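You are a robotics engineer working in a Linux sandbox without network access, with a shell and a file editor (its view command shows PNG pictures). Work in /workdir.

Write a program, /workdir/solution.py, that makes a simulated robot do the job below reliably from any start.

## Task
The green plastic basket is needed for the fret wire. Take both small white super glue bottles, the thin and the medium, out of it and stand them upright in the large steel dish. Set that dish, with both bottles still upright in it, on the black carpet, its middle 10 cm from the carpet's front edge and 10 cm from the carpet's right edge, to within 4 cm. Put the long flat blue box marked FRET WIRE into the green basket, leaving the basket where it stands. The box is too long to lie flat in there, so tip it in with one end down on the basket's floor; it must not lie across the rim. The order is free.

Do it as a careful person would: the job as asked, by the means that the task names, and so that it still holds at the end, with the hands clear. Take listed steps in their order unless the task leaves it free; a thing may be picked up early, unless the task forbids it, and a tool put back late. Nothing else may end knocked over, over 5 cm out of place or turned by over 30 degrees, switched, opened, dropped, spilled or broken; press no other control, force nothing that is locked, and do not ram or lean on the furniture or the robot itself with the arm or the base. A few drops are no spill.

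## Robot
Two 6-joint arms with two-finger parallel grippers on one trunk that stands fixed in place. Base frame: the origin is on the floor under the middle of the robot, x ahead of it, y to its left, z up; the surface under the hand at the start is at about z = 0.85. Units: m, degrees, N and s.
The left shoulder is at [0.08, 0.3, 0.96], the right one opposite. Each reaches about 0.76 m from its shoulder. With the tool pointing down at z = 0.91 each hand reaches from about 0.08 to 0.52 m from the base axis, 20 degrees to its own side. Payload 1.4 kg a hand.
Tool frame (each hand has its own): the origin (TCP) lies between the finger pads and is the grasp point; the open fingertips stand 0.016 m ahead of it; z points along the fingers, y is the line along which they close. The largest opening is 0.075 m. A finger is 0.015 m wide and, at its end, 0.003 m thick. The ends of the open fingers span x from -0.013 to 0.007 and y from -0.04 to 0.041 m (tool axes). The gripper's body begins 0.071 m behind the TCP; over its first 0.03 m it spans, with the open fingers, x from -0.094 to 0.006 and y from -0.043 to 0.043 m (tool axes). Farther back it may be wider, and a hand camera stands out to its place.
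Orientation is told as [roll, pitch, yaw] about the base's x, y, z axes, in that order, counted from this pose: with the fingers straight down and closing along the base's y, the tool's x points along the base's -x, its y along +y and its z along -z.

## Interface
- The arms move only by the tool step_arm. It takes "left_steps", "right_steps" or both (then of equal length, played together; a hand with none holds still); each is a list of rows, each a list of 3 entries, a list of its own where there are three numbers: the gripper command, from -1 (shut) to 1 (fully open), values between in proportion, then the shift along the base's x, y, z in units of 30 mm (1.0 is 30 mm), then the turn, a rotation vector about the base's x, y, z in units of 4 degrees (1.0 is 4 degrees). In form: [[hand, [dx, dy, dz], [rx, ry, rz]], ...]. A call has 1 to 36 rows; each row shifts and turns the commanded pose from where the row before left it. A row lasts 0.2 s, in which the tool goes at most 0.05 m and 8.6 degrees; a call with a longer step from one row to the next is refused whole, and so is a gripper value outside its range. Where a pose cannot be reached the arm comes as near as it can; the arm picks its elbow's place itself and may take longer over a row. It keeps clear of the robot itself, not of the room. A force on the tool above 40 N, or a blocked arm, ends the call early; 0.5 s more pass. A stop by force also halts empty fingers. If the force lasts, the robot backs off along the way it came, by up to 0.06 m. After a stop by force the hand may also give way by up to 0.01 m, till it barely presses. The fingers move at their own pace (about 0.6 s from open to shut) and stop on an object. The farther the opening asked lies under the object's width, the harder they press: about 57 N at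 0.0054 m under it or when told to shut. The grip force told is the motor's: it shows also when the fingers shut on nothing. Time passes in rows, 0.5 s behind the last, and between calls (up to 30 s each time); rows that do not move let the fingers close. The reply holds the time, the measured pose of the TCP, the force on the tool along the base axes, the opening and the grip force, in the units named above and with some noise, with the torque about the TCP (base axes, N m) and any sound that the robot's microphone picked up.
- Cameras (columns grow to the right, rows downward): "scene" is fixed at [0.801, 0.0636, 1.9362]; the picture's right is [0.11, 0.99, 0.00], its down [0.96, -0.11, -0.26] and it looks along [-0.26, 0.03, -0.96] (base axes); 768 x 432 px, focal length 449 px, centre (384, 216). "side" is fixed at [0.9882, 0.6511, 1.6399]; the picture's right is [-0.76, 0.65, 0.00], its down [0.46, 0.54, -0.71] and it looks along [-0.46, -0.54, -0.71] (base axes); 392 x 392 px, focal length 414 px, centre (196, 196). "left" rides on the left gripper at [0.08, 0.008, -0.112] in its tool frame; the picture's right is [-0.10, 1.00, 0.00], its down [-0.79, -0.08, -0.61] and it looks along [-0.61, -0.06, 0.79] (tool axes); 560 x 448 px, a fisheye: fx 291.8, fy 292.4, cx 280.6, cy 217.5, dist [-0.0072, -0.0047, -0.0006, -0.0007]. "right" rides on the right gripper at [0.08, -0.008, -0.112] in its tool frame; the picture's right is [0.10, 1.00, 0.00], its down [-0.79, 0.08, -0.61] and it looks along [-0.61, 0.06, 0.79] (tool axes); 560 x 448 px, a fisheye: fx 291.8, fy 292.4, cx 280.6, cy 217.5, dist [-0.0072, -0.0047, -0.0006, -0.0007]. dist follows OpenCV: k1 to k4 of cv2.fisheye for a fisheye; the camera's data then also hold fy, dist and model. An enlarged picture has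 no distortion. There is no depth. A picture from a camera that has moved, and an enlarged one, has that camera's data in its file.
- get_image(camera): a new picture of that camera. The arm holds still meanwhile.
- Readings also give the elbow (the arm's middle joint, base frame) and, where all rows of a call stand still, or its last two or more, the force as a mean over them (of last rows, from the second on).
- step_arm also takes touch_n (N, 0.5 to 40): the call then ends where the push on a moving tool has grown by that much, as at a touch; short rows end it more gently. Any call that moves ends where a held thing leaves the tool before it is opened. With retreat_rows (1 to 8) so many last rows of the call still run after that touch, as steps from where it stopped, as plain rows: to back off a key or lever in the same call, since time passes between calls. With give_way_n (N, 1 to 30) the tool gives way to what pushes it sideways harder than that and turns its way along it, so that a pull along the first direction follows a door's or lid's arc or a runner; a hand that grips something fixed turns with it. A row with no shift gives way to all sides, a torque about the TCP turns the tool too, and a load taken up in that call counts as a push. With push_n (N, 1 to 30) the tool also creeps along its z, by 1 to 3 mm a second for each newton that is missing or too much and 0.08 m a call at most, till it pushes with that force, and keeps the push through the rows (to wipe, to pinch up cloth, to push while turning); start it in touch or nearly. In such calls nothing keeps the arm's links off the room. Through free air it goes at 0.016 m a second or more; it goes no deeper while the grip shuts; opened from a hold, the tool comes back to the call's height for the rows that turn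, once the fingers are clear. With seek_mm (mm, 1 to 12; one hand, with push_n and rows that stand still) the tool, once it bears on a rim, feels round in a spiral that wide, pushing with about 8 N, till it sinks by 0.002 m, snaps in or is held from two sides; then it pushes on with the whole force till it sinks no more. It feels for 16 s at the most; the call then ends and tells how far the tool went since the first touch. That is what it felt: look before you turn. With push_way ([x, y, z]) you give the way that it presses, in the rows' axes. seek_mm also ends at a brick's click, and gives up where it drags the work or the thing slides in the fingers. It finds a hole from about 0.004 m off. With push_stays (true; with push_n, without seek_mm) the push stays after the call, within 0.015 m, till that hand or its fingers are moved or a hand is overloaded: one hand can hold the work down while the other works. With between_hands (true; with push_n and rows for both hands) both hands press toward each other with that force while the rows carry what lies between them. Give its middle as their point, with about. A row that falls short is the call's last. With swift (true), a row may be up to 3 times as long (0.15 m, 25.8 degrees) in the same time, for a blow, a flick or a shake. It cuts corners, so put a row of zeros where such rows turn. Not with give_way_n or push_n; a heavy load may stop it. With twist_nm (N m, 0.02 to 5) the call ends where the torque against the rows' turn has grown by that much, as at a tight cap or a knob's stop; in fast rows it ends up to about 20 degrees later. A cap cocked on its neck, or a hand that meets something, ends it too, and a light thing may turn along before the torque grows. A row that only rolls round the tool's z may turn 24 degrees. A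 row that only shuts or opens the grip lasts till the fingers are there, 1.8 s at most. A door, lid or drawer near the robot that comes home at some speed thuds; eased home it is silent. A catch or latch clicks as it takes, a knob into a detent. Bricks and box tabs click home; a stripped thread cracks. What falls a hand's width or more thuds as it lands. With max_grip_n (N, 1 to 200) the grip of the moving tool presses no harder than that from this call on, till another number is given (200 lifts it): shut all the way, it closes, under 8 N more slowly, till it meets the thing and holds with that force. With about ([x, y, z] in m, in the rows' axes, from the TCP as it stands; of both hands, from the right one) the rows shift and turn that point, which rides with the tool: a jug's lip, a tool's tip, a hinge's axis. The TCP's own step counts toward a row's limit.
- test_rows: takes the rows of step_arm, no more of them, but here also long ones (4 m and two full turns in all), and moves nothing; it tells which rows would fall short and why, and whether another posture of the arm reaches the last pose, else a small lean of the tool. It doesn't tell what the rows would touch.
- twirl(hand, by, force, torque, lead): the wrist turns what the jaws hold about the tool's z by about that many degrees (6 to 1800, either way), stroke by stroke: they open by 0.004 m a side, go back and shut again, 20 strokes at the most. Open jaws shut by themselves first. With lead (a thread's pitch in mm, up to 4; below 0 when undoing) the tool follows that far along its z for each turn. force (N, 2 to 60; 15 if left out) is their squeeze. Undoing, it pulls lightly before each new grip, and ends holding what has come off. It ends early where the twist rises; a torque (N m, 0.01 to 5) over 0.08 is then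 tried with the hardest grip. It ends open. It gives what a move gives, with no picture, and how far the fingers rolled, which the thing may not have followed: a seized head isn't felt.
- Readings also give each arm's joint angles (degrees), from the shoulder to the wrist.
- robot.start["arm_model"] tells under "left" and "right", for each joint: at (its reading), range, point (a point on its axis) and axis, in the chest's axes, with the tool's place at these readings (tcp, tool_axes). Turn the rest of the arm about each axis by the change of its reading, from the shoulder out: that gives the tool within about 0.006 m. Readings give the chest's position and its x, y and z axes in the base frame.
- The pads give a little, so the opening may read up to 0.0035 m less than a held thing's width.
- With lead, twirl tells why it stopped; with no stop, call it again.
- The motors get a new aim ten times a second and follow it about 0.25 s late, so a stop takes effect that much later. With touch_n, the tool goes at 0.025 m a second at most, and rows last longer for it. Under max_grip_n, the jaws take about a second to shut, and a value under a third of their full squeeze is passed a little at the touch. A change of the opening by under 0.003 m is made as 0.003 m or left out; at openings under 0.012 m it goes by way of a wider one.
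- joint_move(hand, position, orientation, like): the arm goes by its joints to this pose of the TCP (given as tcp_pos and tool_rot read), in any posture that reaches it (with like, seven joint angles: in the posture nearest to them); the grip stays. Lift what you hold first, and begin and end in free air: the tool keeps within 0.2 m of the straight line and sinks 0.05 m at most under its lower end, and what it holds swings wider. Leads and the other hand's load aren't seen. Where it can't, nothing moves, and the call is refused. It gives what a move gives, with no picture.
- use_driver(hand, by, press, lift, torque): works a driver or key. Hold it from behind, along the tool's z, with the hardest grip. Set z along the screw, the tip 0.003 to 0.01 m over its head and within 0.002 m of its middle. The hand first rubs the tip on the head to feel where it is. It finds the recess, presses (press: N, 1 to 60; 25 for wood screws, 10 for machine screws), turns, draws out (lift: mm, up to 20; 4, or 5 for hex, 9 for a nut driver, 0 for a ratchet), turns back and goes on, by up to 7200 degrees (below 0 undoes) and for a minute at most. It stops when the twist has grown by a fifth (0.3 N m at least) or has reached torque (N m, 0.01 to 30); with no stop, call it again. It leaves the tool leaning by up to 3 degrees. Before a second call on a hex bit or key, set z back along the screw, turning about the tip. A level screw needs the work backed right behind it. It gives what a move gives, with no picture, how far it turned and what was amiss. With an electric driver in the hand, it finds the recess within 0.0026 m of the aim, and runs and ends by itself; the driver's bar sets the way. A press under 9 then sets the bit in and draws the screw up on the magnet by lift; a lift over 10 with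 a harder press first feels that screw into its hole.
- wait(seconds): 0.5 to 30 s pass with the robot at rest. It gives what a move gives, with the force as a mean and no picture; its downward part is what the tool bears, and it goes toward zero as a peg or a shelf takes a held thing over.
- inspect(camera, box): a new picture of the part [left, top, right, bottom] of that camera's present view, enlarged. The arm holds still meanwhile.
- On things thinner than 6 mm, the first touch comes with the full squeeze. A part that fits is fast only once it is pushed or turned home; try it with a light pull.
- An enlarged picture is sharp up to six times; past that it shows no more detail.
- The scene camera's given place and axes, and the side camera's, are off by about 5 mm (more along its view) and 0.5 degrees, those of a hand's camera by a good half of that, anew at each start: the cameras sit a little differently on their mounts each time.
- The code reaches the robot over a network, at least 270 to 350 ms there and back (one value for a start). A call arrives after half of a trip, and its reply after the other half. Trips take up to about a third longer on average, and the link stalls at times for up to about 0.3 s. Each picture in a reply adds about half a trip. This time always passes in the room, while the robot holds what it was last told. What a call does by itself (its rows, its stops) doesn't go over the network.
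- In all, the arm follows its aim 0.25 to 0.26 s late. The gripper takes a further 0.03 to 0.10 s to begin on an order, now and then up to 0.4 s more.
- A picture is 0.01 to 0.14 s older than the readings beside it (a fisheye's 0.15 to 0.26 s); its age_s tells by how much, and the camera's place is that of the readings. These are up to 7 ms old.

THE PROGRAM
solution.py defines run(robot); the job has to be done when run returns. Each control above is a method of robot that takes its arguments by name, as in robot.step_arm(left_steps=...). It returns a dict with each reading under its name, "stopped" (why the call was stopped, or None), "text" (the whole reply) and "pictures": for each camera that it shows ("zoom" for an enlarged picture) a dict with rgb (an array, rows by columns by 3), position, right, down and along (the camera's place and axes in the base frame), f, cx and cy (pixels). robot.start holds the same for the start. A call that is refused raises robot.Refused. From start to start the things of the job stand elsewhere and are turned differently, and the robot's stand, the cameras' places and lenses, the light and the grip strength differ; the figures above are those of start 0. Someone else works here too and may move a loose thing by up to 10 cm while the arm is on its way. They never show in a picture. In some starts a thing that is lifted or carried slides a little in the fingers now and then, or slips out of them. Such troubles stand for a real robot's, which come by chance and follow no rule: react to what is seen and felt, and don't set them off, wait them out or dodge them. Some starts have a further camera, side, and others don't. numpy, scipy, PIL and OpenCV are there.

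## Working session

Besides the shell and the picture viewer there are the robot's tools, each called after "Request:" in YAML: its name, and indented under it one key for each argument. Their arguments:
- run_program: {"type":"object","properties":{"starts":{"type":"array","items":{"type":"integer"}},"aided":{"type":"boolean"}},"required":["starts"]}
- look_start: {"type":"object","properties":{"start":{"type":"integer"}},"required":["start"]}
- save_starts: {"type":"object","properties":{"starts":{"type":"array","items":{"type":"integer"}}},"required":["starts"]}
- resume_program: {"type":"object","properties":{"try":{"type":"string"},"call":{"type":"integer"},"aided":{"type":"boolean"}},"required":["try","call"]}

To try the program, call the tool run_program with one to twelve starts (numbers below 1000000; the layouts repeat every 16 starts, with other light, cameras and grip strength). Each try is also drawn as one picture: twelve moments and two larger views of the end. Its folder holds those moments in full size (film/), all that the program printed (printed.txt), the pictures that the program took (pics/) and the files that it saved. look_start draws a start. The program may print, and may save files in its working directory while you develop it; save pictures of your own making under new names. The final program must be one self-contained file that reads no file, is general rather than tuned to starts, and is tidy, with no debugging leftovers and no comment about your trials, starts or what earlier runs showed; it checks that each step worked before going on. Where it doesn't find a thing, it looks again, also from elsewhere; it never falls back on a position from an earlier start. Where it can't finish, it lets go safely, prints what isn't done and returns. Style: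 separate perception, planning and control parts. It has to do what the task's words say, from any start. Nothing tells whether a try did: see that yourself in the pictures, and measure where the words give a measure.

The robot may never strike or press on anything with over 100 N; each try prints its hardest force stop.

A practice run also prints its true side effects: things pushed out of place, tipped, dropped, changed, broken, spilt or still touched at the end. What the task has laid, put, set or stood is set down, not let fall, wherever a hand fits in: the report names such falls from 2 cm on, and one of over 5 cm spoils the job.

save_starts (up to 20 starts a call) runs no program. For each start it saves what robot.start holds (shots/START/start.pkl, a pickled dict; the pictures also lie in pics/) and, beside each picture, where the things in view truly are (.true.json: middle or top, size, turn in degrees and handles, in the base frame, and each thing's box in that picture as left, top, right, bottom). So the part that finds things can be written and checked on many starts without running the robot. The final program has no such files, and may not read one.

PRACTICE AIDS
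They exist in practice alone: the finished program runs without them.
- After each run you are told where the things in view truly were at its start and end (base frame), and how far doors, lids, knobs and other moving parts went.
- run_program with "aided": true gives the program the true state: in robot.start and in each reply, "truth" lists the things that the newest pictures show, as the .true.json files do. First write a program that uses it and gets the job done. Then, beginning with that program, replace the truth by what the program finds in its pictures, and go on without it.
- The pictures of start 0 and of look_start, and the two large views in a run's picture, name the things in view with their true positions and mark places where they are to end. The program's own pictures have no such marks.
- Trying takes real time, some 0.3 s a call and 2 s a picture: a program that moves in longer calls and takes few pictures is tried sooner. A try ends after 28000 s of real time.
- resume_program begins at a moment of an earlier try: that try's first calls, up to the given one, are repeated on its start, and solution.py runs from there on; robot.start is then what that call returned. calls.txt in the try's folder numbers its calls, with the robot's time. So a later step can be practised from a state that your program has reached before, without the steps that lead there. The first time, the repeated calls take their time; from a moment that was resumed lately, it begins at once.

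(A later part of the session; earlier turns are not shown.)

```bash
cd /workdir && cat dev/wrap.py dev/mc.py dev/summ.py dev/ed.py dev/t8.py
```

```text
# ---------------- dev wrapper ----------------
import pickle, time, sys, builtins
np.set_printoptions(precision=3, suppress=True, linewidth=200)
LOG = []
_dbg = open('debug.txt', 'w'); _steps = open('steps.txt', 'w')
def print(*a, **k):
    builtins.print(*a, **k, file=_dbg, flush=True)
    if str(a[0]).startswith(('Setback', 'Giving', 'Not done', 'The job')): builtins.print(str(a[0])[:90])
BAL = {}
def _brief(truth):
    return ' | '.join(f"{t['name'][:4]} {t['centre']} y{t['yaw']:.0f} t{t['tilt']}" for t in truth or [] if 'centre' in t and any(n in t['name'] for n in ('glue bottle', 'steel', 'battery box', 'fret'))).replace(', ', ' ')
class Spy:
    def __init__(s, robot): s.r = robot; s.start = robot.start; s.Refused = robot.Refused; s.tag = ''; s.n = 0; s.last = None
    def step_arm(s, **k):
        s.n += 1; r = s.r.step_arm(**k); side = 'left' if 'left_steps' in k else 'right'; s.last = r.get('truth')
        f = sys._getframe(1); names = []
        while f and f.f_code.co_name not in ('work', 'run'):
            if f.f_code.co_name not in ('send', 'follow', 'trace', 'g', 'glide'): names.append(f.f_code.co_name)
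            f = f.f_back
        builtins.print(s.n, side[0], '<'.join(names[:3]), len(k[side + '_steps']), 't%.0f' % r['time_s'], np.array(r[side + '_tcp_pos']), 'w%.4f' % r[side + '_grip_width'], 'F', np.array(r[side + '_force']).round(0), (r['stopped'] or '')[:70], '#', _brief(s.last), file=_steps, flush=True)
        if r['stopped']: print('   STOP call', s.n, '<'.join(names[:3]), r['stopped'][:75], 'w', r[side + '_grip_width'])
        return r
    def keep(s, reply, name, **k):
        p = dict(reply['pictures'][name]); p['rgb'] = cv2.imencode('.png', p['rgb'])[1]
        LOG.append(dict(tag=s.tag, camera=name, pic=p, truth=reply.get('truth'), call=s.n, **k)); return reply
    def get_image(s, camera): s.n += 1; return s.keep(s.r.get_image(camera=camera), camera)
    def inspect(s, camera, box): s.n += 1; return s.keep(s.r.inspect(camera=camera, box=box), 'zoom')
    def truth(s, tag):
        if s.last: print('   TRUE', tag, _brief(s.last))
def _wrap(cls, name, before=None, after=None):
    f = getattr(cls, name) if cls else globals()[name]
    def g(*a, **k):
        if before: before(*a, **k)
        r = f(*a, **k)
        if after: after(r, *a, **k)
        return r
    setattr(cls, name, g) if cls else globals().__setitem__(name, g)
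def _told(r, job):
    print('SURVEY call', SPY.n, ' '.join('%s%s%s' % (t.NAME[:3], t.xy, '' if t.pose.rot[2, 2] > .999 else 't%.0f' % np.degrees(np.arccos(t.pose.rot[2, 2]))) for t in job.room.things), 'goal', job.room.carpet.goal[:2])
    LOG.append(dict(tag='room', camera='', bare=job.bare, errors=job.calibration.values, things=[(type(t).__name__, np.array(t.pose.pos), np.array(t.pose.rot)) for t in job.room.things + [job.room.carpet]]))
    for e in LOG[::-1]:
        if e['camera'] == 'scene':
            if e['truth']: print('   TRUE', _brief(e['truth']))
            break
def _plan(step, job):
    if not step: return
    thing, plan = step; a = plan.start @ plan.grip; b = plan.goal @ plan.grip; k = job.arms[plan.side].kin
    print('PLAN', thing.NAME, plan.side, 'merit %.2f' % plan.merit, 'open', plan.opening, 'tilt %.0f' % np.degrees(np.arccos(-a.rot[2, 2])), np.degrees(k.joints(a)).round(), '->', plan.goal.pos, 't%.0f' % np.degrees(np.arccos(min(1, plan.goal.rot[2, 2]))), np.degrees(k.joints(b)).round(), '' if plan.route is None else 'top %.3f' % plan.route.pos[:, 2].max(), 'cpu %.0f' % time.process_time())
_seen = {}
def _measured(r, view, reading, expected, spread, things, vessels): _seen.update(r=r, d=expected.nudge_to(r[0]), spread=spread)
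def _aligned(r, job, arm, target, *a, **k):
    e = arm.reading.nudge_to(_seen['r'][0])
    print('   align', target.NAME, 'ok' if r else 'NO', (e[:3] * 1000).round(), np.degrees(e[3:]).round(1), 'change %.1f' % (1000 * length(_seen['d'][:3])), 'q %.2f' % _seen['r'][1], 'left %.1f' % (1000 * length(arm.tool.pos - _seen['r'][0].pos)))
    LOG[-1].update(tag='align ' + target.NAME, reading=(np.array(arm.reading.pos), np.array(arm.reading.rot)), width=arm.width, side=arm.side, ok=r,
                   error=(e[:3], e[3:]), things=[(type(t).__name__, np.array(t.pose.pos), np.array(t.pose.rot)) for t in job.room.things])
def _gripped(r, view, reading, kind, grip):
    d = grip.inverse().nudge_to(r[0].inverse()); print('   grip', (d[:3] * 1000).round(1), np.degrees(d[4]).round(1), 'q %.2f' % r[1])
_wrap(Job, 'survey', lambda j: setattr(SPY, 'tag', 'survey'), _told)
_wrap(Job, 'work', lambda j: BAL.update(j.eyes.balances))
_wrap(Job, 'choose', None, _plan)
_wrap(Job, 'sees', None, _aligned)
_wrap(None, 'measure_hand', None, _measured)
_wrap(None, 'measure_grip', None, _gripped)
_wrap(Eyes, 'confirms', None, lambda r, *a: print('   confirms', r))
_wrap(Arm, 'shut', None, lambda r, a, f: (print('   width', a.width), SPY.truth('shut')))
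_wrap(Arm, 'feel_down', lambda a, *x, **k: a.opening == 0 and SPY.truth('above'), lambda r, a, s, *x, **k: (print('   borne at %.4f' % (a.tool.pos[2] - s.pos[2] + .014)), a.opening == 0 and SPY.truth('down')))
_wrap(Job, 'withdraw', lambda j: SPY.truth('setback'))
_wrap(Job, 'put_back', lambda j, a, *x: print('   PUT BACK', repr(sys.exc_info()[1])[:80], a.width))
_run = run
def run(robot):
    global SPY
    SPY = Spy(robot)
    try: _run(SPY)
    finally:
        LOG.append(dict(tag='end', camera='', balances=BAL))
        pickle.dump(LOG, open('log.pkl', 'wb'))
# offline: run the chooser with ideal execution.  usage: mc.py MODE seeds...
exec(open('/workdir/dev/lab.py').read()); exec(open('/workdir/dev/parts/e_task.py').read())
def setup(n):
    st=pickle.load(open(f'/workdir/shots/{n}/start.pkl','rb')); T=from_truth(json.load(open(f'/workdir/shots/{n}/pics/000_scene.true.json'))['things'])
    K={s:Kinematics(st['arm_model'][s],np.array(st['chest position'])) for s in ('left','right')}
    room=Room(T['carpet'],[T['basket'],T['dish'],T['box'],*T['bottles']]); c=room.carpet; k=c.pose.pos
    p=vec(*grid(np.arange(0.3,0.72,0.024),np.arange(-0.45,0.45,0.024))); p[:,2]=c.ground(p)
    return K,room,p[(abs(c.depth(p))>0.072)&(p[:,0]>k[0]-0.26+0.088)&(p[:,1]>k[1]-0.52+0.088)&(p[:,0]<k[0]+0.11)&(p[:,1]>k[1]-0.4-(p[:,0]<k[0]-.02))]
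def fall(room,kind,centre,reach,rng,inside=None):
    for _ in range(50):
        n=3000; tip=np.where(rng.random(n)<.4,90,rng.uniform(30,88,n)) if kind is Bottle else np.where(rng.random(n)<.1,0,rng.uniform(12,50,n))
        S=np.column_stack([centre[0]+rng.uniform(-reach,reach,n),centre[1]+rng.uniform(-reach,reach,n),rng.uniform(0,6.28,n),tip*DEG]); free=(tip==90)|(tip==0)
        S=np.vstack([possible(kind,S[free],room,False),possible(kind,S[~free],room,True)]); rng.shuffle(S)
        for s in S:
            t=resting(kind,s,room.floor); com=centre_of(t)
            if room.clearance(t.pose.shifted(.002*UP),kind.BALLS,ground=False)>-.001 and (inside is None or (inside.encloses(t.pose.pos) and inside.encloses(com))) and (kind is Box or s[3]>50*DEG or isinstance(inside,Basket)): return t
def play(K,room,bare,stagings=0,most=9):
    out=[]
    for _ in range(most):
        if not undone(room): return True,out
        t0=time.time(); s=Chooser(K,room,bare,stagings).next_step()
        if not s: break
        th,plan=s; mv=plan.goal@plan.start.inverse(); moved=room.group(th) if isinstance(th,Dish) else [th]
        fin=length(plan.goal.pos-room.carpet.goal)<.032 if th.NAME=='dish' else room.one(Dish if th.NAME=='bottle' else Basket).encloses(plan.goal.pos)
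        stagings+=th.NAME=='dish' and not fin
        out.append('%s%s%s %.1f'%(th.NAME[:3],plan.side[0].upper(),'' if fin else '>(%.2f %.2f%s)'%(*plan.goal.pos[:2],' lie' if plan.goal.rot[2,2]<.5 else ''),plan.merit)+(' top%.0f over%.0f'%(plan.route.pos[:,2].max()*1000-850,1000*max(0,.064-room.one(Basket).distance(plan.route.pos*[1,1,0]+[0,0,.857]).min())) if th.NAME=='dish' else '')+(' %.0fs'%(time.time()-t0) if time.time()-t0>20 else ''))
        room=room.without(*moved).plus(*[type(t)(plan.goal if t is th else mv@t.pose) for t in moved])
    return not undone(room),out
if __name__=='__main__':
  mode=sys.argv[1]
  for seed in map(int,sys.argv[2:]):
    K,room,bare=setup(seed%16); rng=np.random.default_rng(seed); bas,dish,box=(room.one(k) for k in (Basket,Dish,Box)); B=room.all(Bottle); st=0
    if mode in('dish2','dish1'):
        ok=open_places(room.without(dish),bare); ok=ok[length(ok-room.carpet.goal)<.3]
        dish2=Dish(Pose(room.carpet.goal-[.015,0,0] if seed%2 else ok[rng.integers(len(ok))])); room=room.without(dish,*B).plus(dish2); st=1
        room=room.plus(fall(room,Bottle,dish2.xy,.07,rng,dish2) if mode=='dish2' else Bottle(Pose(dish2.pose.pos+SPOTS[rng.integers(18)])))
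        room=room.plus(fall(room,Bottle,dish2.xy,.07,rng,dish2))
    if mode=='basket':
        room=room.without(B[seed%2]); room=room.plus(fall(room,Bottle,bas.xy,.07,rng,bas))
    if mode=='table':
        room=room.without(B[seed%2]); room=room.plus(fall(room,Bottle,(bas.xy+dish.xy)/2,.1,rng))
    if mode=='box':
        d=Dish(Pose(room.carpet.goal)); room=room.without(dish,box,*B).plus(d,*[Bottle(Pose(d.pose.pos+SPOTS[i])) for i in (0,9)]); room=room.plus(fall(room,Box,bas.xy,.16,rng))
    ok,out=play(K,room,bare,st); print(mode,seed,'OK' if ok else 'STUCK',' | '.join(out),flush=True)
import sys,glob,re
for d in sorted(glob.glob('/workdir/runs/'+sys.argv[1]),key=lambda s:(s.split('/')[-1][:3],int(s.split('start')[-1]))):
    try: L=open(d+'/debug.txt').read().splitlines()
    except FileNotFoundError: print(d,'no debug'); continue
    out=[]
    for l in L:
        if l.startswith('PLAN'): p=l.split(); out.append('\n  %s %s m%s'%(p[1],p[2][0].upper(),p[4])+(' top'+l.split('top ')[1][:5] if 'top' in l else ''))
        elif 'align' in l: out.append('a%s/%s'%(l.split('change ')[1].split()[0].split('.')[0],l.split('[')[-1].split()[0].strip(']')[1:4]))
        elif 'borne' in l: out.append('b%.0f'%(1000*float(l.split()[2])))
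        elif 'TRUE down' in l:
            t=[(x.split()[-1],x.split('[')[1].split(']')[0].split(', ')[2]) for x in l.split('|')]; out.append('down('+','.join(a[1:] for a,b in t)+')')
        elif 'grip' in l: out.append('g'+l.split(']')[1].replace(' q ','/').strip())
        elif l.startswith(('Setback','Giving','Not','The job')) or 'confirms' in l: out.append('<'+l.strip()[:70]+'>')
    print(d.split('/')[-1],' '.join(out))
P='/workdir/dev/parts/'
def edit(p,*pairs):
    s=open(P+p).read()
    for a,b in pairs:
        assert s.count(a)==1,(p,a[:60],s.count(a))
        s=s.replace(a,b)
    open(P+p,'w').write(s)
def between(p,a,b,new):
    s=open(P+p).read(); i=s.index(a); j=s.index(b,i) if b else len(s); open(P+p,'w').write(s[:i]+new+s[j:])
__name__='x'; exec(open('/workdir/dev/mc.py').read())
f=plan_dish
def plan_dish(arms,room,dish,places,bonus,caution,tries=8):
    r=f(arms,room,dish,places,bonus,caution,tries)
    if len(places)==1: print('  ',dish.xy,'->',places[0][:2],'bonus %.2f'%bonus[0],None if r is None else '%s %.2f top %.3f'%(r.side,r.merit,r.route.pos[:,2].max()))
    return r
for n in map(int,sys.argv[1:]):
    K,room,bare=setup(n); print(n); Chooser(K,room,bare,0).next_step()
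    d=room.one(Dish); room=room.without(*room.all(Bottle)).plus(*[Bottle(Pose(d.pose.pos+SPOTS[i])) for i in (4,13)]); print('loaded',plan_dish_to_goal(K,room,d) and plan_dish_to_goal(K,room,d).merit); Chooser(K,room,bare,0).staging_step()
```

```bash
cd /workdir && cat dev/parts/b_perception.py
```

```text
# ======================================================================================
# Perception: finding the things by fitting their outlines to the pictures
# ======================================================================================

def soft(value, width):
    """A soft step from 0 to 1 round value = 0."""
    return 0.5 + 0.5 * np.tanh(value / width)


class View:
    """A picture with its camera, its colour classes and its edges."""

    WOOD = np.log([154.0, 125.0, 87.0])

    def __init__(self, picture, balance=0.0):
        self.picture, self.balance = picture, balance
        self.camera = Pose(picture["position"], np.column_stack([picture[k] for k in ("right", "down", "along")]))
        self.rgb = cv2.GaussianBlur(picture["rgb"].astype(np.float32), (0, 0), 0.8)
        self.free = np.ones(self.rgb.shape[:2], np.float32)
        self.fields = {}

    def pixels(self, points):
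        """Pixels, as complex numbers, of points given in the camera's frame."""
        across, depth = points[..., X] + 1j * points[..., Y], points[..., Z]
        if "dist" in self.picture:
            angle = np.arctan2(abs(across), depth)
            flat = across / (abs(across) + 1e-9) * angle * np.polyval([*self.picture["dist"][::-1], 1], angle**2)
        else:
            flat = across / np.maximum(depth, 1e-3)
        f, cx, cy = (self.picture[k] for k in ("f", "cx", "cy"))
        return flat.real * f + cx - 0.5 + 1j * (flat.imag * self.picture.get("fy", f) + cy - 0.5)

    def project(self, points):
        return self.pixels((points - self.camera.pos) @ self.camera.rot)

    def scale(self, point):
        """Pixels to the metre at a point."""
        return self.picture["f"] / length(point - self.camera.pos)

    @staticmethod
    def sample(image, pixels):
        """An image's values at pixels; nought outside it."""
        flat = pixels.astype(np.complex64).ravel()
        padded = np.concatenate([flat, np.zeros(-len(flat) % 1024, np.complex64)])
        values = cv2.remap(image, padded.view(np.float32).reshape(-1, 1024, 2), None, cv2.INTER_LINEAR)
        return values.reshape(len(padded), -1)[:len(flat)].reshape(pixels.shape + image.shape[2:])

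    def hide(self, points, margin):
        """Leave out the part of the picture that the hull of these points covers."""
        pixels = self.project(points)
        hull = cv2.convexHull(np.column_stack([pixels.real, pixels.imag]).clip(-3000, 3000).astype(np.int32))
        cv2.fillConvexPoly(self.free, hull, 0)
        cv2.polylines(self.free, [hull], True, 0, 2 * margin)

    def bench_balance(self):
        """The camera's colour cast and brightness, as logarithms, judged by the wooden bench."""
        bench = vec(*grid(np.arange(0.36, 0.72, 0.005), np.arange(-0.5, 0.5, 0.005), [BENCH_Z]))
        seen = np.log(self.sample(self.rgb, self.project(bench)) + 6)
        wooden = (seen[:, 0] - seen[:, 2] > 0.3) & (seen[:, 0] > seen[:, 1]) & (seen[:, 1] > np.log(50))
        return np.median(seen[wooden], 0) - self.WOOD if wooden.sum() > 50 else 0.0

    def colour(self, name):
        """How much each pixel belongs to a colour class, from 0 to 1."""
        red, green, blue = np.moveaxis(np.log(self.rgb + 6) - np.float32(self.balance), -1, 0)
        brightness = green - self.WOOD[1]
        greenness = soft(np.minimum(green - red - 0.12, green - blue - 0.1), 0.08)
        woodness = soft(np.minimum(red - blue - 0.27, 2 * (red - green)), 0.08)
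        classes = {
            "green": lambda: greenness,
            "blue": lambda: soft(np.minimum(blue - red - 0.22, 2 * (blue - green) - 0.1), 0.1),
            "wood": lambda: woodness,
            "not wood": lambda: 1 - woodness,
            "dark": lambda: (1 - woodness) * (1 - greenness) * soft(-0.55 - brightness, 0.2),
            "pale": lambda: (1 - woodness) * soft(red - green + 0.2, 0.08) * soft(brightness + 0.75, 0.2),
        }
        return classes[name]().astype(np.float32)

    @staticmethod
    def gradient(image):
        return (cv2.Sobel(image, cv2.CV_32F, 1, 0) + 1j * cv2.Sobel(image, cv2.CV_32F, 0, 1)) / 8

    def edges(self):
        """Thin edges whose size tells how clear they are and whose phase is twice their normal's angle."""
        doubled = (self.gradient(2 * np.sqrt(self.rgb + 10)) ** 2).mean(-1)
        strength = np.sqrt(abs(doubled)).astype(np.float32)
        rows, columns = np.indices(strength.shape)
        here, step = columns + 1j * rows, np.exp(0.5j * np.angle(doubled))
        crest = strength >= np.maximum(self.sample(strength, here + step), self.sample(strength, here - step))
        faint = 0.1 + 2 * np.median(strength)
        return crest * doubled / (strength**2 + faint**2) * np.maximum(abs(step.real), abs(step.imag))

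    def evidence(self, cue, pixels, normals, blur):
        """How well an outline with these outward normals is borne out: 1 at best, 0 by chance."""
        blur = 2 ** (np.round(2 * np.log2(max(blur, 1.0))) / 2)
        if cue not in self.fields:
            field = self.edges() if cue == "edge" else -self.gradient(self.colour(cue))
            self.fields[cue] = np.dstack([field.real, field.imag]).astype(np.float32) * self.free[..., None]
        if (cue, blur) not in self.fields:
            width = blur if cue == "edge" else np.hypot(blur, 0.9)
            self.fields[cue, blur] = cv2.GaussianBlur(self.fields[cue], (0, 0), blur) * np.float32(2.5 * width)
        field = self.sample(self.fields[cue, blur], pixels)
        phase = normals**2 if cue == "edge" else normals
        return field[..., 0] * phase.real + field[..., 1] * phase.imag


class Frustum:
    """A convex body between two level rings, each given by its height, half sizes and corner radius."""

    def __init__(self, low, high, spacing):
        half_x, half_y, corner = high[1:]
        arc = np.linspace(0, 1, max(int(np.pi / 2 * corner / spacing), 3) + 1)
        angle, sign_x, sign_y = [], [], []
        for quarter, (a, b) in enumerate(((1, 1), (-1, 1), (-1, -1), (1, -1))):
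            count = int(2 * ((half_y if quarter % 2 else half_x) - corner) / spacing)
            slide = np.linspace(1, -1, count + 2)[1:-1]
            angle += [(quarter + arc) * np.pi / 2, np.full(count, (quarter + 1) * np.pi / 2)]
            sign_x += [np.full(len(arc), a), a * (np.ones(count) if quarter % 2 else slide)]
            sign_y += [np.full(len(arc), b), b * (slide if quarter % 2 else np.ones(count))]
        angle, sign_x, sign_y = map(np.concatenate, (angle, sign_x, sign_y))
        self.low, self.high = (vec(sign_x * (x - r) + r * np.cos(angle), sign_y * (y - r) + r * np.sin(angle), z)
                               for z, x, y, r in (low, high))
        spans = length(np.roll(self.high, -1, 0) - np.roll(self.high, 1, 0)) / 2
        self.along = vec(-np.sin(angle), np.cos(angle)) * spans[:, None]
        self.normal = np.cross(self.along, self.high - self.low)
        self.rungs = (np.arange(max(int((high[0] - low[0]) / spacing), 1)) + 0.5)[:, None]

    @classmethod
    def round(cls, low_z, low_radius, high_z, high_radius, spacing):
        return cls((low_z,) + (low_radius,) * 3, (high_z,) + (high_radius,) * 3, spacing)

    def facing(self, eye):
        return eye @ self.normal.T > (self.low * self.normal).sum(-1)

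    def rim(self, eye, upper):
        """Points, strokes, sense (0 inside the silhouette) and visibility of one ring."""
        points, sign = (self.high, 1.0) if upper else (self.low, -1.0)
        facing, over = self.facing(eye), sign * (eye[..., Z, None] - points[:, Z]) > 0
        shape = facing.shape + (3,)
        return (np.broadcast_to(points, shape), np.broadcast_to(self.along, shape),
                sign * (over * 1.0 - facing), over | facing)

    def flanks(self, eye):
        """The same for the two lines where the side turns away from the eye."""
        facing = self.facing(eye) * 1.0
        change = facing - np.roll(facing, -1, -1)
        parts = []
        for sign in (1.0, -1.0):
            index = (sign * change).argmax(-1)
            low, step = self.low[index, None], (self.high - self.low)[index, None] / len(self.rungs)
            points = low + self.rungs * step
            seen = np.broadcast_to(change.any(-1)[..., None], points.shape[:-1])
            parts.append((points, np.broadcast_to(step, points.shape), sign * seen, seen))
        return parts

    def outline(self, eye):
        return [self.rim(eye, True), self.rim(eye, False), *self.flanks(eye)]


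class Looks:
    """What a kind of thing looks like: its bodies, its colour and how telling that colour is."""

    def __init__(self, colour, colour_weight, *bodies):
        self.colour, self.colour_weight, self.bodies = colour, colour_weight, bodies

    def parts(self, eye):
        return [part for body in self.bodies for part in body.outline(eye)]

    def outline(self, eye):
        points, strokes, sense, seen = zip(*self.parts(eye))
        return np.concatenate(points, -2), np.concatenate(strokes, -2), np.concatenate(sense, -1), np.concatenate(seen, -1)


class DishLooks(Looks):
    """The outer wall mirrors the bench, so only the rim bounds the colour; the floor's edge shows, too."""

    def parts(self, eye):
        wall, inside = self.bodies
        rim, *rest = wall.outline(eye)
        points, strokes, sense, _ = inside.rim(eye, False)
        floor = (points, strokes, sense, ~hidden_by(Dish(Pose()), points, eye))
        return [(*rim[:2], np.ones(rim[2].shape), rim[3])] + [(p, s, 0 * k, v) for p, s, k, v in rest + [floor]]


class CarpetLooks(Looks):
    """Only the two edges that meet at the carpet's front right corner are traced."""

    def parts(self, eye):
        run, shape = np.arange(0.004, 0.3, 0.008), eye.shape[:-1] + (74, 3)
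        points = np.vstack([vec(run, 0), vec(0, run)])
        strokes = np.repeat([[0.008, 0, 0], [0, -0.008, 0]], len(run), 0)
        return [(np.broadcast_to(points, shape), np.broadcast_to(strokes, shape),
                 np.ones(shape[:-1]), np.ones(shape[:-1], bool))]


def hidden_by(vessel, points, eye):
    """Whether the wall of the basket or the dish lies between points and the eye."""
    rise = vessel.pose.pos[Z] + vessel.HEIGHT - points[..., Z]
    ray = eye[..., None, :] - points
    crossing = points + ray * (rise / np.maximum(ray[..., Z], 1e-6))[..., None]
    return (rise > 0) & (vessel.encloses(points) != vessel.encloses(crossing))


LOOKS = {
    Carpet: CarpetLooks("dark", 0.8),
    Basket: Looks("green", 0.7, Frustum((0.0, 0.0627, 0.0485, 0.005), (0.0695, 0.065, 0.05, 0.007), 0.005)),
    Dish: DishLooks("not wood", 0.3, Frustum.round(0.015, 0.066, 0.0423, 0.0743, 0.006),
                    Frustum.round(0.0135, 0.063, 0.042, 0.072, 0.006)),
    Bottle: Looks("pale", 0.3, Frustum.round(0.0, 0.0143, 0.0525, 0.0143, 0.005),
                  Frustum.round(0.0585, 0.0097, 0.074, 0.0097, 0.005),
                  Frustum.round(0.074, 0.0038, 0.1115, 0.0026, 0.005)),
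    Box: Looks("blue", 0.6, Frustum((0.0, 0.0793, 0.0246, 0.0005), (0.0133, 0.0793, 0.0246, 0.0005), 0.005)),
}


class Trace:
    """A thing's outline in a view, for a pose of the thing and of the camera, or arrays of them."""

    def __init__(self, view, thing, camera, vessels=()):
        self.view, self.looks = view, LOOKS[type(thing)]
        self.in_camera = camera.inverse() @ thing.pose
        self.points, strokes, sense, seen = self.looks.outline(self.in_camera.inverse().pos)
        for vessel in vessels:
            seen = seen & ~hidden_by(vessel, thing.pose.place(self.points), camera.pos)
        self.pixels = view.pixels(self.in_camera.place(self.points))
        tangents = view.pixels(self.in_camera.place(self.points + 0.1 * strokes)) - self.pixels
        self.scale = view.picture["f"] / np.median(length(self.in_camera.pos))
        self.normals = 1j * tangents / (abs(tangents) + 1e-9) * np.where(sense < 0, -1, 1)
        self.weights = 10 * abs(tangents) / self.scale * seen * view.sample(view.free, self.pixels)
        self.bounding = sense != 0

    def evidence(self, blur, offsets=0.0):
        """The evidence at each point of the outline, moved outward by offsets; both are in metres."""
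        pixels = self.pixels + offsets * self.scale * self.normals
        edge, colour = (self.view.evidence(cue, pixels, self.normals, blur * self.scale)
                        for cue in ("edge", self.looks.colour))
        share = self.looks.colour_weight
        return (1 - share) * edge.clip(-1, 1) + share * colour.clip(-1, 1) * self.bounding

    def score(self, blur):
        """The length of outline that is borne out, less a share of all that ought to show."""
        return ((self.evidence(blur) - 0.15) * self.weights).sum(-1)

    def quality(self, within=0.0012):
        """The share of the visible outline along which there is clear evidence close by."""
        near = self.evidence(0.0005, np.linspace(-within, within, 5)[:, None]).max(0)
        return ((near > 0.22) * self.weights).sum() / (self.weights.sum() + 0.01)


class Fit:
    """Adjusts parameters until the outlines of things lie on the edges in pictures.

    arrange(parameters) gives, for each sighting, the view, the thing, the camera's pose and the
    vessels that may hide the thing. The parameters are expected within spread of their centre.
    """

    def __init__(self, arrange, spread, centre=None):
        self.arrange, self.spread = arrange, np.array(spread, float)
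        self.centre = centre

    def traces(self, values):
        return [Trace(*sighting) for sighting in self.arrange(values)]

    def score(self, values, blur):
        total = sum(trace.score(blur) for trace in self.traces(values))
        return total if self.centre is None else total - 0.004 * length((values - self.centre) / self.spread) ** 2

    def refine(self, start, reach):
        """Search across the outlines, first within reach and then ever closer."""
        values, centre = np.array(start, float), start if self.centre is None else self.centre
        for reach in np.append(np.geomspace(reach, 0.0007, int(2 * np.log2(reach / 0.0005)) + 1), 0.0007):
            rows, pulls = [np.eye(len(values))], [(centre - values) / self.spread]
            nudged = self.arrange(values + np.diag(self.spread) * 1e-3)
            for trace, (view, thing, camera, _) in zip(self.traces(values), nudged):
                moved = view.pixels((camera.inverse() @ thing.pose).place(trace.points)) - trace.pixels
                slopes = (moved * trace.normals.conj()).real.T * 1e3 / trace.scale
                offsets = np.linspace(-2.5, 2.5, 21)[:, None] * reach
                votes = np.maximum(trace.evidence(reach / 3, offsets), 0) ** 3 * np.exp(-0.5 * (offsets / reach) ** 2)
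                total = votes.sum(0) + 1e-9
                trust = np.sqrt(trace.weights / 0.015 * total / (total + 0.1)) / (0.0003 + 0.3 * reach)
                rows.append(slopes * trust[:, None])
                pulls.append((votes * offsets).sum(0) / total * trust)
            values += self.spread * np.linalg.lstsq(np.vstack(rows), np.concatenate(pulls), rcond=None)[0]
        return values

    def best(self, starts, blur, tries=4):
        """Refine the most promising of many starts, and give the best outcome with its score."""
        scores = np.concatenate([self.score(part, blur) for part in np.array_split(starts, len(starts) // 2000 + 1)])
        outcomes = []
        while len(outcomes) < tries and np.isfinite(scores.max()):
            start = starts[scores.argmax()]
            scores[length((starts - start) / self.spread) < 0.7] = -np.inf
            outcomes.append(self.refine(start, 1.2 * blur))
        scores = [self.score(values, 0.0007) for values in outcomes]
        return outcomes[np.argmax(scores)], max(scores)
```

```bash
cd /workdir && cat dev/parts/b2_finding.py; cat dev/lab.py; ls runs | tail -20
```

```text
# ---- finding things on the bench -----------------------------------------------------

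MAP_STEP = 0.004
BENCH_MAP = vec(*np.meshgrid(np.arange(0.24, 0.9, MAP_STEP), np.arange(-0.64, 0.76, MAP_STEP), indexing="ij"), BENCH_Z)
SURE, LIKELY = 0.75, 0.6


@dataclass
class Find:
    thing: object = None
    score: float = -np.inf
    quality: float = 0.0


def best_find(finds):
    return max(finds, key=lambda find: find.score, default=Find())


def colour_map(view, colour, height=0.0):
    """A colour class laid out over the bench, as if it all lay at this height."""
    return view.sample(view.colour(colour) * view.free, view.project(BENCH_MAP + height * UP))


def peaks(heights, places, count):
    """The places of a map's highest peaks."""
    tops = (heights == ndimage.maximum_filter(heights, 13)) & (heights > 0)
    return places[tops][np.argsort(-heights[tops])[:count]]


def patches(view, colour, height, size, count):
    """The places where patches of a colour, of about this size, stand out the most."""
    share = colour_map(view, colour, height)
    near, wide = (ndimage.gaussian_filter(share, width / MAP_STEP) for width in (size / 3, size))
    return peaks(near - wide - 0.03, BENCH_MAP, count)


def around(place, reach, step, yaws=(0.0,), tips=(0.0,)):
    """Rows of x, y, yaw and tipping angle that cover the ground round a place."""
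    offsets = np.arange(-reach, reach + step / 2, step)
    return np.column_stack(grid(place[X] + offsets, place[Y] + offsets, yaws, tips))


def resting(kind, values, floor):
    """A thing that stands at x, y and yaw and is then tipped up about its -x edge."""
    x, y, yaw, tip = np.moveaxis(values, -1, 0)
    half = Pose([kind.LENGTH / 2, 0, 0])
    edge = Pose(vec(x, y), turn(Z, yaw)) @ half.inverse()
    return kind(edge.shifted(vec(0, 0, floor(edge.pos))) @ Pose(rot=turn(Y, -tip)) @ half)


def locate(view, kind, starts, floor, vessels=(), blur=0.002, tipping=False):
    """Fit a thing that rests on the floor, from many starts; unless tipping, each keeps its slope."""
    if not len(starts):
        return Find()
    fit = Fit(lambda values: [(view, resting(kind, values, floor), view.camera, vessels)],
              [0.01, 0.01, 0.15, 0.15 if tipping else 1e-6])
    values, score = fit.best(starts, blur, 10 if tipping else 4)
    return Find(resting(kind, values, floor), score, fit.traces(values)[0].quality(0.001 + 0.008 * kind.LENGTH))


def possible(kind, starts, room, propped):
    """The starts at which a thing would not reach into another and, if so asked, lean on one."""
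    if len(starts) > 4000:
        return np.vstack([possible(kind, part, room, propped) for part in np.array_split(starts, 2)])
    poses = resting(kind, starts, room.floor).pose
    gap = room.clearance(poses.shifted(0.002 * UP), kind.BALLS, ground=False)
    if propped:
        raised = kind.BALLS[:, X if kind is Box else Z] > (-0.04 if kind is Box else 0.025)
        gap = np.where(room.clearance(poses, kind.BALLS[raised], ground=False) < 0.007, gap, -1)
    return starts[gap > -0.004]


def find_carpet(view):
    corner = lambda values: Carpet(Pose(vec(values[..., 0], values[..., 1], BENCH_Z + CARPET_THICKNESS),
                                        turn(Z, values[..., 2])))
    fit = Fit(lambda values: [(view, corner(values), view.camera, ())], [0.02, 0.02, 0.1])
    starts = grid(np.arange(0.36, 0.85, 0.014), np.arange(-0.55, 0.55, 0.014), np.arange(-24, 25, 6) * DEG)
    values, score = fit.best(np.column_stack(starts), 0.008)
    return Find(corner(values), score, fit.traces(values)[0].quality(0.003))


def basket_spots(view, room):
    return patches(view, "green", 0.04, 0.14, 2)


def dish_spots(view, room):
    places = BENCH_MAP[::2, ::2]
    scores = [Trace(view, Dish(Pose(row)), view.camera).score(0.004) for row in places]
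    return peaks(np.array(scores), places, 3)


def box_spots(view, room):
    return patches(view, "blue", 0.02, 0.12, 2)


def bottle_spots(view, room):
    places = patches(view, "pale", 0.014, 0.04, 30)
    for thing in room.things:
        places = places[thing.distance(places + 0.014 * UP) > 0.012]
    return places[:6]


def find_basket(view, room, place):
    return locate(view, Basket, around(place, 0.04, 0.005, np.arange(0, 180, 6) * DEG), room.carpet.ground, blur=0.003)


def find_dish(view, room, place):
    return locate(view, Dish, around(place, 0.018, 0.003), room.carpet.ground)


def find_box(view, room, place):
    """The box lies flat, slopes up on something or lies across the basket's rim."""
    headings = np.arange(0, 360, 5) * DEG
    starts = around(place, 0.056, 0.004, headings[:36])
    flat = locate(view, Box, possible(Box, starts, room, False), room.floor, room.vessels, 0.003)
    if not any(length(thing.xy - place[:2]) < 0.17 for thing in room.things):
        return flat
    starts = around(place, 0.084, 0.006, headings[::2], np.arange(12, 56, 6) * DEG)
    sloped = locate(view, Box, possible(Box, starts, room, True), room.floor, room.vessels, 0.003, tipping=True)
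    finds = [flat, sloped]
    for vessel in room.vessels:
        if length(vessel.xy - place[:2]) < 0.09:
            top = vessel.pose.pos[Z] + vessel.HEIGHT
            finds.append(locate(view, Box, around(vessel.xy, 0.048, 0.004, headings[:36]), lambda _: top, blur=0.003))
    return best_find(finds)


def find_standing_bottle(view, room, place):
    return locate(view, Bottle, possible(Bottle, around(place, 0.06, 0.003), room, False), room.floor, room.vessels)


def find_bottle(view, room, place):
    """A bottle stands, lies or leans on something."""
    headings = np.arange(0, 360, 10) * DEG
    lying = possible(Bottle, around(place, 0.09, 0.006, headings, [90 * DEG]), room, False)
    leaning = possible(Bottle, around(place, 0.078, 0.006, headings, np.arange(20, 85, 8) * DEG), room, True)
    return best_find([find_standing_bottle(view, room, place),
                      locate(view, Bottle, lying, room.floor, room.vessels, 0.003),
                      locate(view, Bottle, leaning, room.floor, room.vessels, 0.003, tipping=True)])


def bare_places(view, carpet, dish):
    """Places where there is room for the dish, wholly on the bench or wholly on the carpet."""
    depth = carpet.depth(BENCH_MAP)
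    plain = np.where(depth > 0, colour_map(view, "dark"), colour_map(view, "wood"))
    plain = (ndimage.gaussian_filter(plain, 1.5) > 0.6) | (abs(depth) < 0.008)
    plain |= length(BENCH_MAP[..., :2] - dish.xy) < Dish.RIM_RADIUS + 0.018
    free = ndimage.distance_transform_edt(np.pad(plain, 1))[1:-1, 1:-1] * MAP_STEP
    usable = ((free > Dish.RIM_RADIUS + 0.014) & (abs(depth) > Dish.FOOT_RADIUS + 0.008))[::6, ::6]
    places = BENCH_MAP[::6, ::6][usable]
    return vec(places[:, X], places[:, Y], carpet.ground(places))


# ---- the hand's own camera -----------------------------------------------------------

SEARCH_SPREADS = np.array([[0.007, 0.007, 0.005, 0.04, 0.04, 0.04], [0.018, 0.018, 0.01, 0.06, 0.06, 0.06]])


def ball_hull(shape):
    """Points whose hull holds a shape of balls."""
    return np.vstack([shape[:, :3] + np.outer(shape[:, 3], way) for way in np.vstack([np.eye(3), -np.eye(3)])])


def scatter(spread, count):
    return np.random.default_rng(0).normal(size=(count, len(spread))) * spread


def measure_hand(view, reading, expected, spread, things, vessels):
    """The tool's true pose, from where its camera sees things whose places are known.

    Returns that pose and how clearly the first of the things shows.
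    """
    mount = reading.inverse() @ view.camera

    def arrange(values):
        camera = expected.nudged(values) @ mount
        return [(view, thing, camera, [vessel for vessel in vessels if vessel is not thing]) for thing in things]

    fit = Fit(arrange, spread, np.zeros(6))
    values, _ = fit.best(scatter(spread, 4000), 0.004, 6)
    return expected.nudged(values), fit.traces(values)[0].quality()


def measure_grip(view, reading, kind, grip):
    """The tool's pose on a held thing, which may have slid or swung between the pads."""
    def held(values):
        return Pose(values[..., :3], turn(Y, values[..., 3])) @ grip.inverse()

    spread = np.array([0.01, 0.002, 0.006, 0.2])
    fit = Fit(lambda values: [(view, kind(reading @ held(values)), view.camera, ())], spread, np.zeros(4))
    values, _ = fit.best(scatter(spread, 2000), 0.002)
    return held(values).inverse(), fit.traces(values)[0].quality()


class Eyes:
    """Takes pictures and finds the things in them."""

    SEARCHES = ((Basket, basket_spots, find_basket), (Dish, dish_spots, find_dish), (Box, box_spots, find_box))

    def __init__(self, robot):
        self.robot = robot
        self.balances = {name: View(picture).bench_balance() for name, picture in robot.start["pictures"].items()}

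    def overview(self, camera):
        return View(self.robot.get_image(camera=camera)["pictures"][camera], self.balances[camera])

    def hand_view(self, side, reading, opening, load=None):
        """The hand camera's view, without the hand itself and the balls of its load."""
        view, fingers = self.overview(side), Hand.fingers(opening)
        hidden = [ball_hull(fingers[fingers[:, Y] < 0]), ball_hull(fingers[fingers[:, Y] > 0]), Hand.BODY_CORNERS]
        for points in hidden + ([] if load is None else [ball_hull(load)]):
            view.hide(reading.place(points), 5)
        return view

    def close_up(self, camera, overview, place):
        """An enlarged view of the ground round a place."""
        centre, half = overview.project(place + 0.03 * UP), 0.125 * overview.scale(place)
        height, width = overview.free.shape
        corners = np.array([centre.real, centre.imag]) + [[-half], [half]]
        box = np.clip(corners, 0, [width, height]).astype(int)
        if "dist" in overview.picture or np.diff(box, axis=0).min() < 20:
            return overview
        return View(self.robot.inspect(camera=camera, box=box.ravel().tolist())["pictures"]["zoom"], overview.balance)

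    def confirms(self, thing):
        """Whether a fixed camera sees enough of a thing, partly hidden as it may be, at its place."""
        for camera in [name for name in ("scene", "side") if name in self.balances]:
            view = self.close_up(camera, self.overview(camera), thing.pose.pos)
            starts = around(thing.pose.pos, 0.006 if camera == "scene" else 0.018, 0.003, [thing.pose.yaw])
            found = locate(view, type(thing), starts, lambda _: thing.pose.pos[Z])
            if found.quality > 0.4:
                return True
        return False

    def search(self, camera, overview, room):
        """The room with those of its missing things added that this camera shows."""
        if room.carpet is None:
            found = find_carpet(overview)
            if found.quality < LIKELY:
                return room
            room = Room(found.thing, [])
        views = {}
        for kind, spots, find in self.SEARCHES:
            for place in spots(overview, room) if room.one(kind) is None else ():
                view = self.close_up(camera, overview, place)
                found = find(view, room, place)
                if found.quality > (0.5 if kind is Basket else LIKELY):
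                    near = [thing for thing in room.all(Box, Bottle) if length(thing.xy - found.thing.xy) < 0.18]
                    room, views[found.thing] = room.without(*near).plus(found.thing), view
                    break

        def add_bottles(room, view, place, find, least):
            while len(room.all(Bottle)) < 2:
                found = find(view, room, place)
                if found.quality < least:
                    break
                room = room.plus(found.thing)
            return room

        for find, least in ((find_standing_bottle, SURE), (find_bottle, LIKELY)):
            for vessel in room.vessels:
                if len(room.all(Bottle)) < 2:
                    views[vessel] = views.get(vessel) or self.close_up(camera, overview, vessel.pose.pos)
                    room = add_bottles(room, views[vessel], vessel.pose.pos, find, least)
        for place in bottle_spots(overview, room):
            if len(room.all(Bottle)) < 2:
                room = add_bottles(room, self.close_up(camera, overview, place), place, find_bottle, LIKELY)
        return room
import sys,pickle,glob,time,json
sys.path.insert(0,'/workdir/dev')
from cam import sheet
exec(''.join(open('/workdir/dev/parts/'+p).read() for p in ('a_common.py','b_perception.py','b2_finding.py','c_planning.py')))
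np.set_printoptions(precision=3,suppress=True,linewidth=200)
def each(pat): return ((d.split('/')[-1],pickle.load(open(d+'/log.pkl','rb'))) for d in sorted(glob.glob('/workdir/runs/'+pat)) if glob.glob(d+'/log.pkl'))
def logs(pat): return list(each(pat))
def from_truth(truth):
    out={'bottles':[]}
    for t in truth:
        n=t['name']
        if n=='black bench carpet': out['carpet']=Carpet(Pose(np.array(t['top'])+[-0.16,-0.22,0]))
        if 'centre' not in t or 'foot_top_z' not in t: continue
        pose=Pose([*t['centre'][:2],t['foot_top_z'][0]],turn(Z,t['yaw']*DEG))
        if 'super glue' in n: out['bottles'].append(Bottle(pose)); th=out['bottles'][-1]
        elif n=='steel parts dish': th=out['dish']=Dish(pose)
        elif n=='used battery box': th=out['basket']=Basket(pose)
        elif n=='fret wire box': th=out['box']=Box(pose@Pose(rot=turn(Z,np.pi/2)))
        else: continue
        th.tilt=t['tilt']; th.centre=np.array(t['centre'])
    return out
def paint(img,tr,col=(255,0,255),nl=0):
    for p,n,w,b in zip(tr.pixels,tr.normals,tr.weights,tr.bounding):
        if w>1e-5 and abs(p)<3000:
            cv2.circle(img,(int(p.real*16),int(p.imag*16)),16,col if b else (0,255,255),-1,cv2.LINE_AA,4)
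            if nl and b: cv2.line(img,(int(p.real),int(p.imag)),(int((p+nl*n).real),int((p+nl*n).imag)),col,1)
    return img
class Replay:
    """fake robot for one logged survey"""
    def __init__(s,first,over,zooms): s.start={'pictures':{'scene':first}}; s.over=over; s.zooms=zooms; s.n=0
    def get_image(s,camera): return {'pictures':{'scene':s.over}}
    def inspect(s,camera,box):
        s.n+=1; p=s.over; c=np.array([(box[0]+box[2])/2,(box[1]+box[3])/2])
        d=p['along']+(c[0]-p['cx'])/p['f']*np.array(p['right'])+(c[1]-p['cy'])/p['f']*np.array(p['down'])
        for z in s.zooms:
            zz=d@z['along']; u=np.array([z['cx']+z['f']*(d@z['right'])/zz,z['cy']+z['f']*(d@z['down'])/zz]); h,w=z['rgb'].shape[:2]
            if length(u-[w/2,h/2])/z['f']<0.04: return {'pictures':{'zoom':z}}
        q=dict(p); S=4; q['rgb']=cv2.resize(p['rgb'][box[1]:box[3],box[0]:box[2]],None,fx=S,fy=S,interpolation=cv2.INTER_CUBIC); q['f']=p['f']*S; q['cx']=(p['cx']-box[0])*S; q['cy']=(p['cy']-box[1])*S
        return {'pictures':{'zoom':q}}
def centre_of(t):
    return t.pose.place(vec([0],0,{'bottle':.0295,'box':.007,'dish':.021,'basket':.035}[t.NAME]))[0]
def compare(room,T):
    out=[]
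    for th in room.things:
        c=T['bottles'] if th.NAME=='bottle' else [T[th.NAME]] if th.NAME in T else []
        if not c: out.append(th.NAME+' NOTRUTH'); continue
        t=min(c,key=lambda t:length(t.centre-centre_of(th))); d=(centre_of(th)-t.centre)*1000; tilt=np.degrees(np.arccos(min(1,th.pose.rot[2,2])))
        out.append('%s(%.0f %.0f %.0f%s)'%(th.NAME[:3],*d,' t%.0f/%.0f'%(tilt,t.tilt) if max(tilt,t.tilt)>2 else ''))
    return ' '.join(out)
def pic(e):
    p=dict(e['pic'])
    if p['rgb'].ndim<3: p['rgb']=cv2.imdecode(p['rgb'],1)
    return p
def things_of(e): return [globals()[k](Pose(p,r)) for k,p,r in e['things']]
def balance(L,cam): return L[-1]['balances'][cam]
def overlay(e,bal=0.0):
    p=pic(e); v=View(p,bal); reading=Pose(*e['reading']); cam=reading.nudged(np.concatenate(e["error"]))@(reading.inverse()@v.camera)
    img=p['rgb'].copy(); T=things_of(e); ves=[t for t in T if isinstance(t,(Basket,Dish))]
    for t in T: paint(img,Trace(v,t,cam,[x for x in ves if x is not t]))
    return img
007_start20
007_start23
007_start29
008_start32
008_start33
008_start39
009_start40
009_start41
009_start42
009_start43
009_start44
009_start45
009_start46
009_start47
009_start50
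009_start51
009_start52
009_start53
010_start42
010_start52
```

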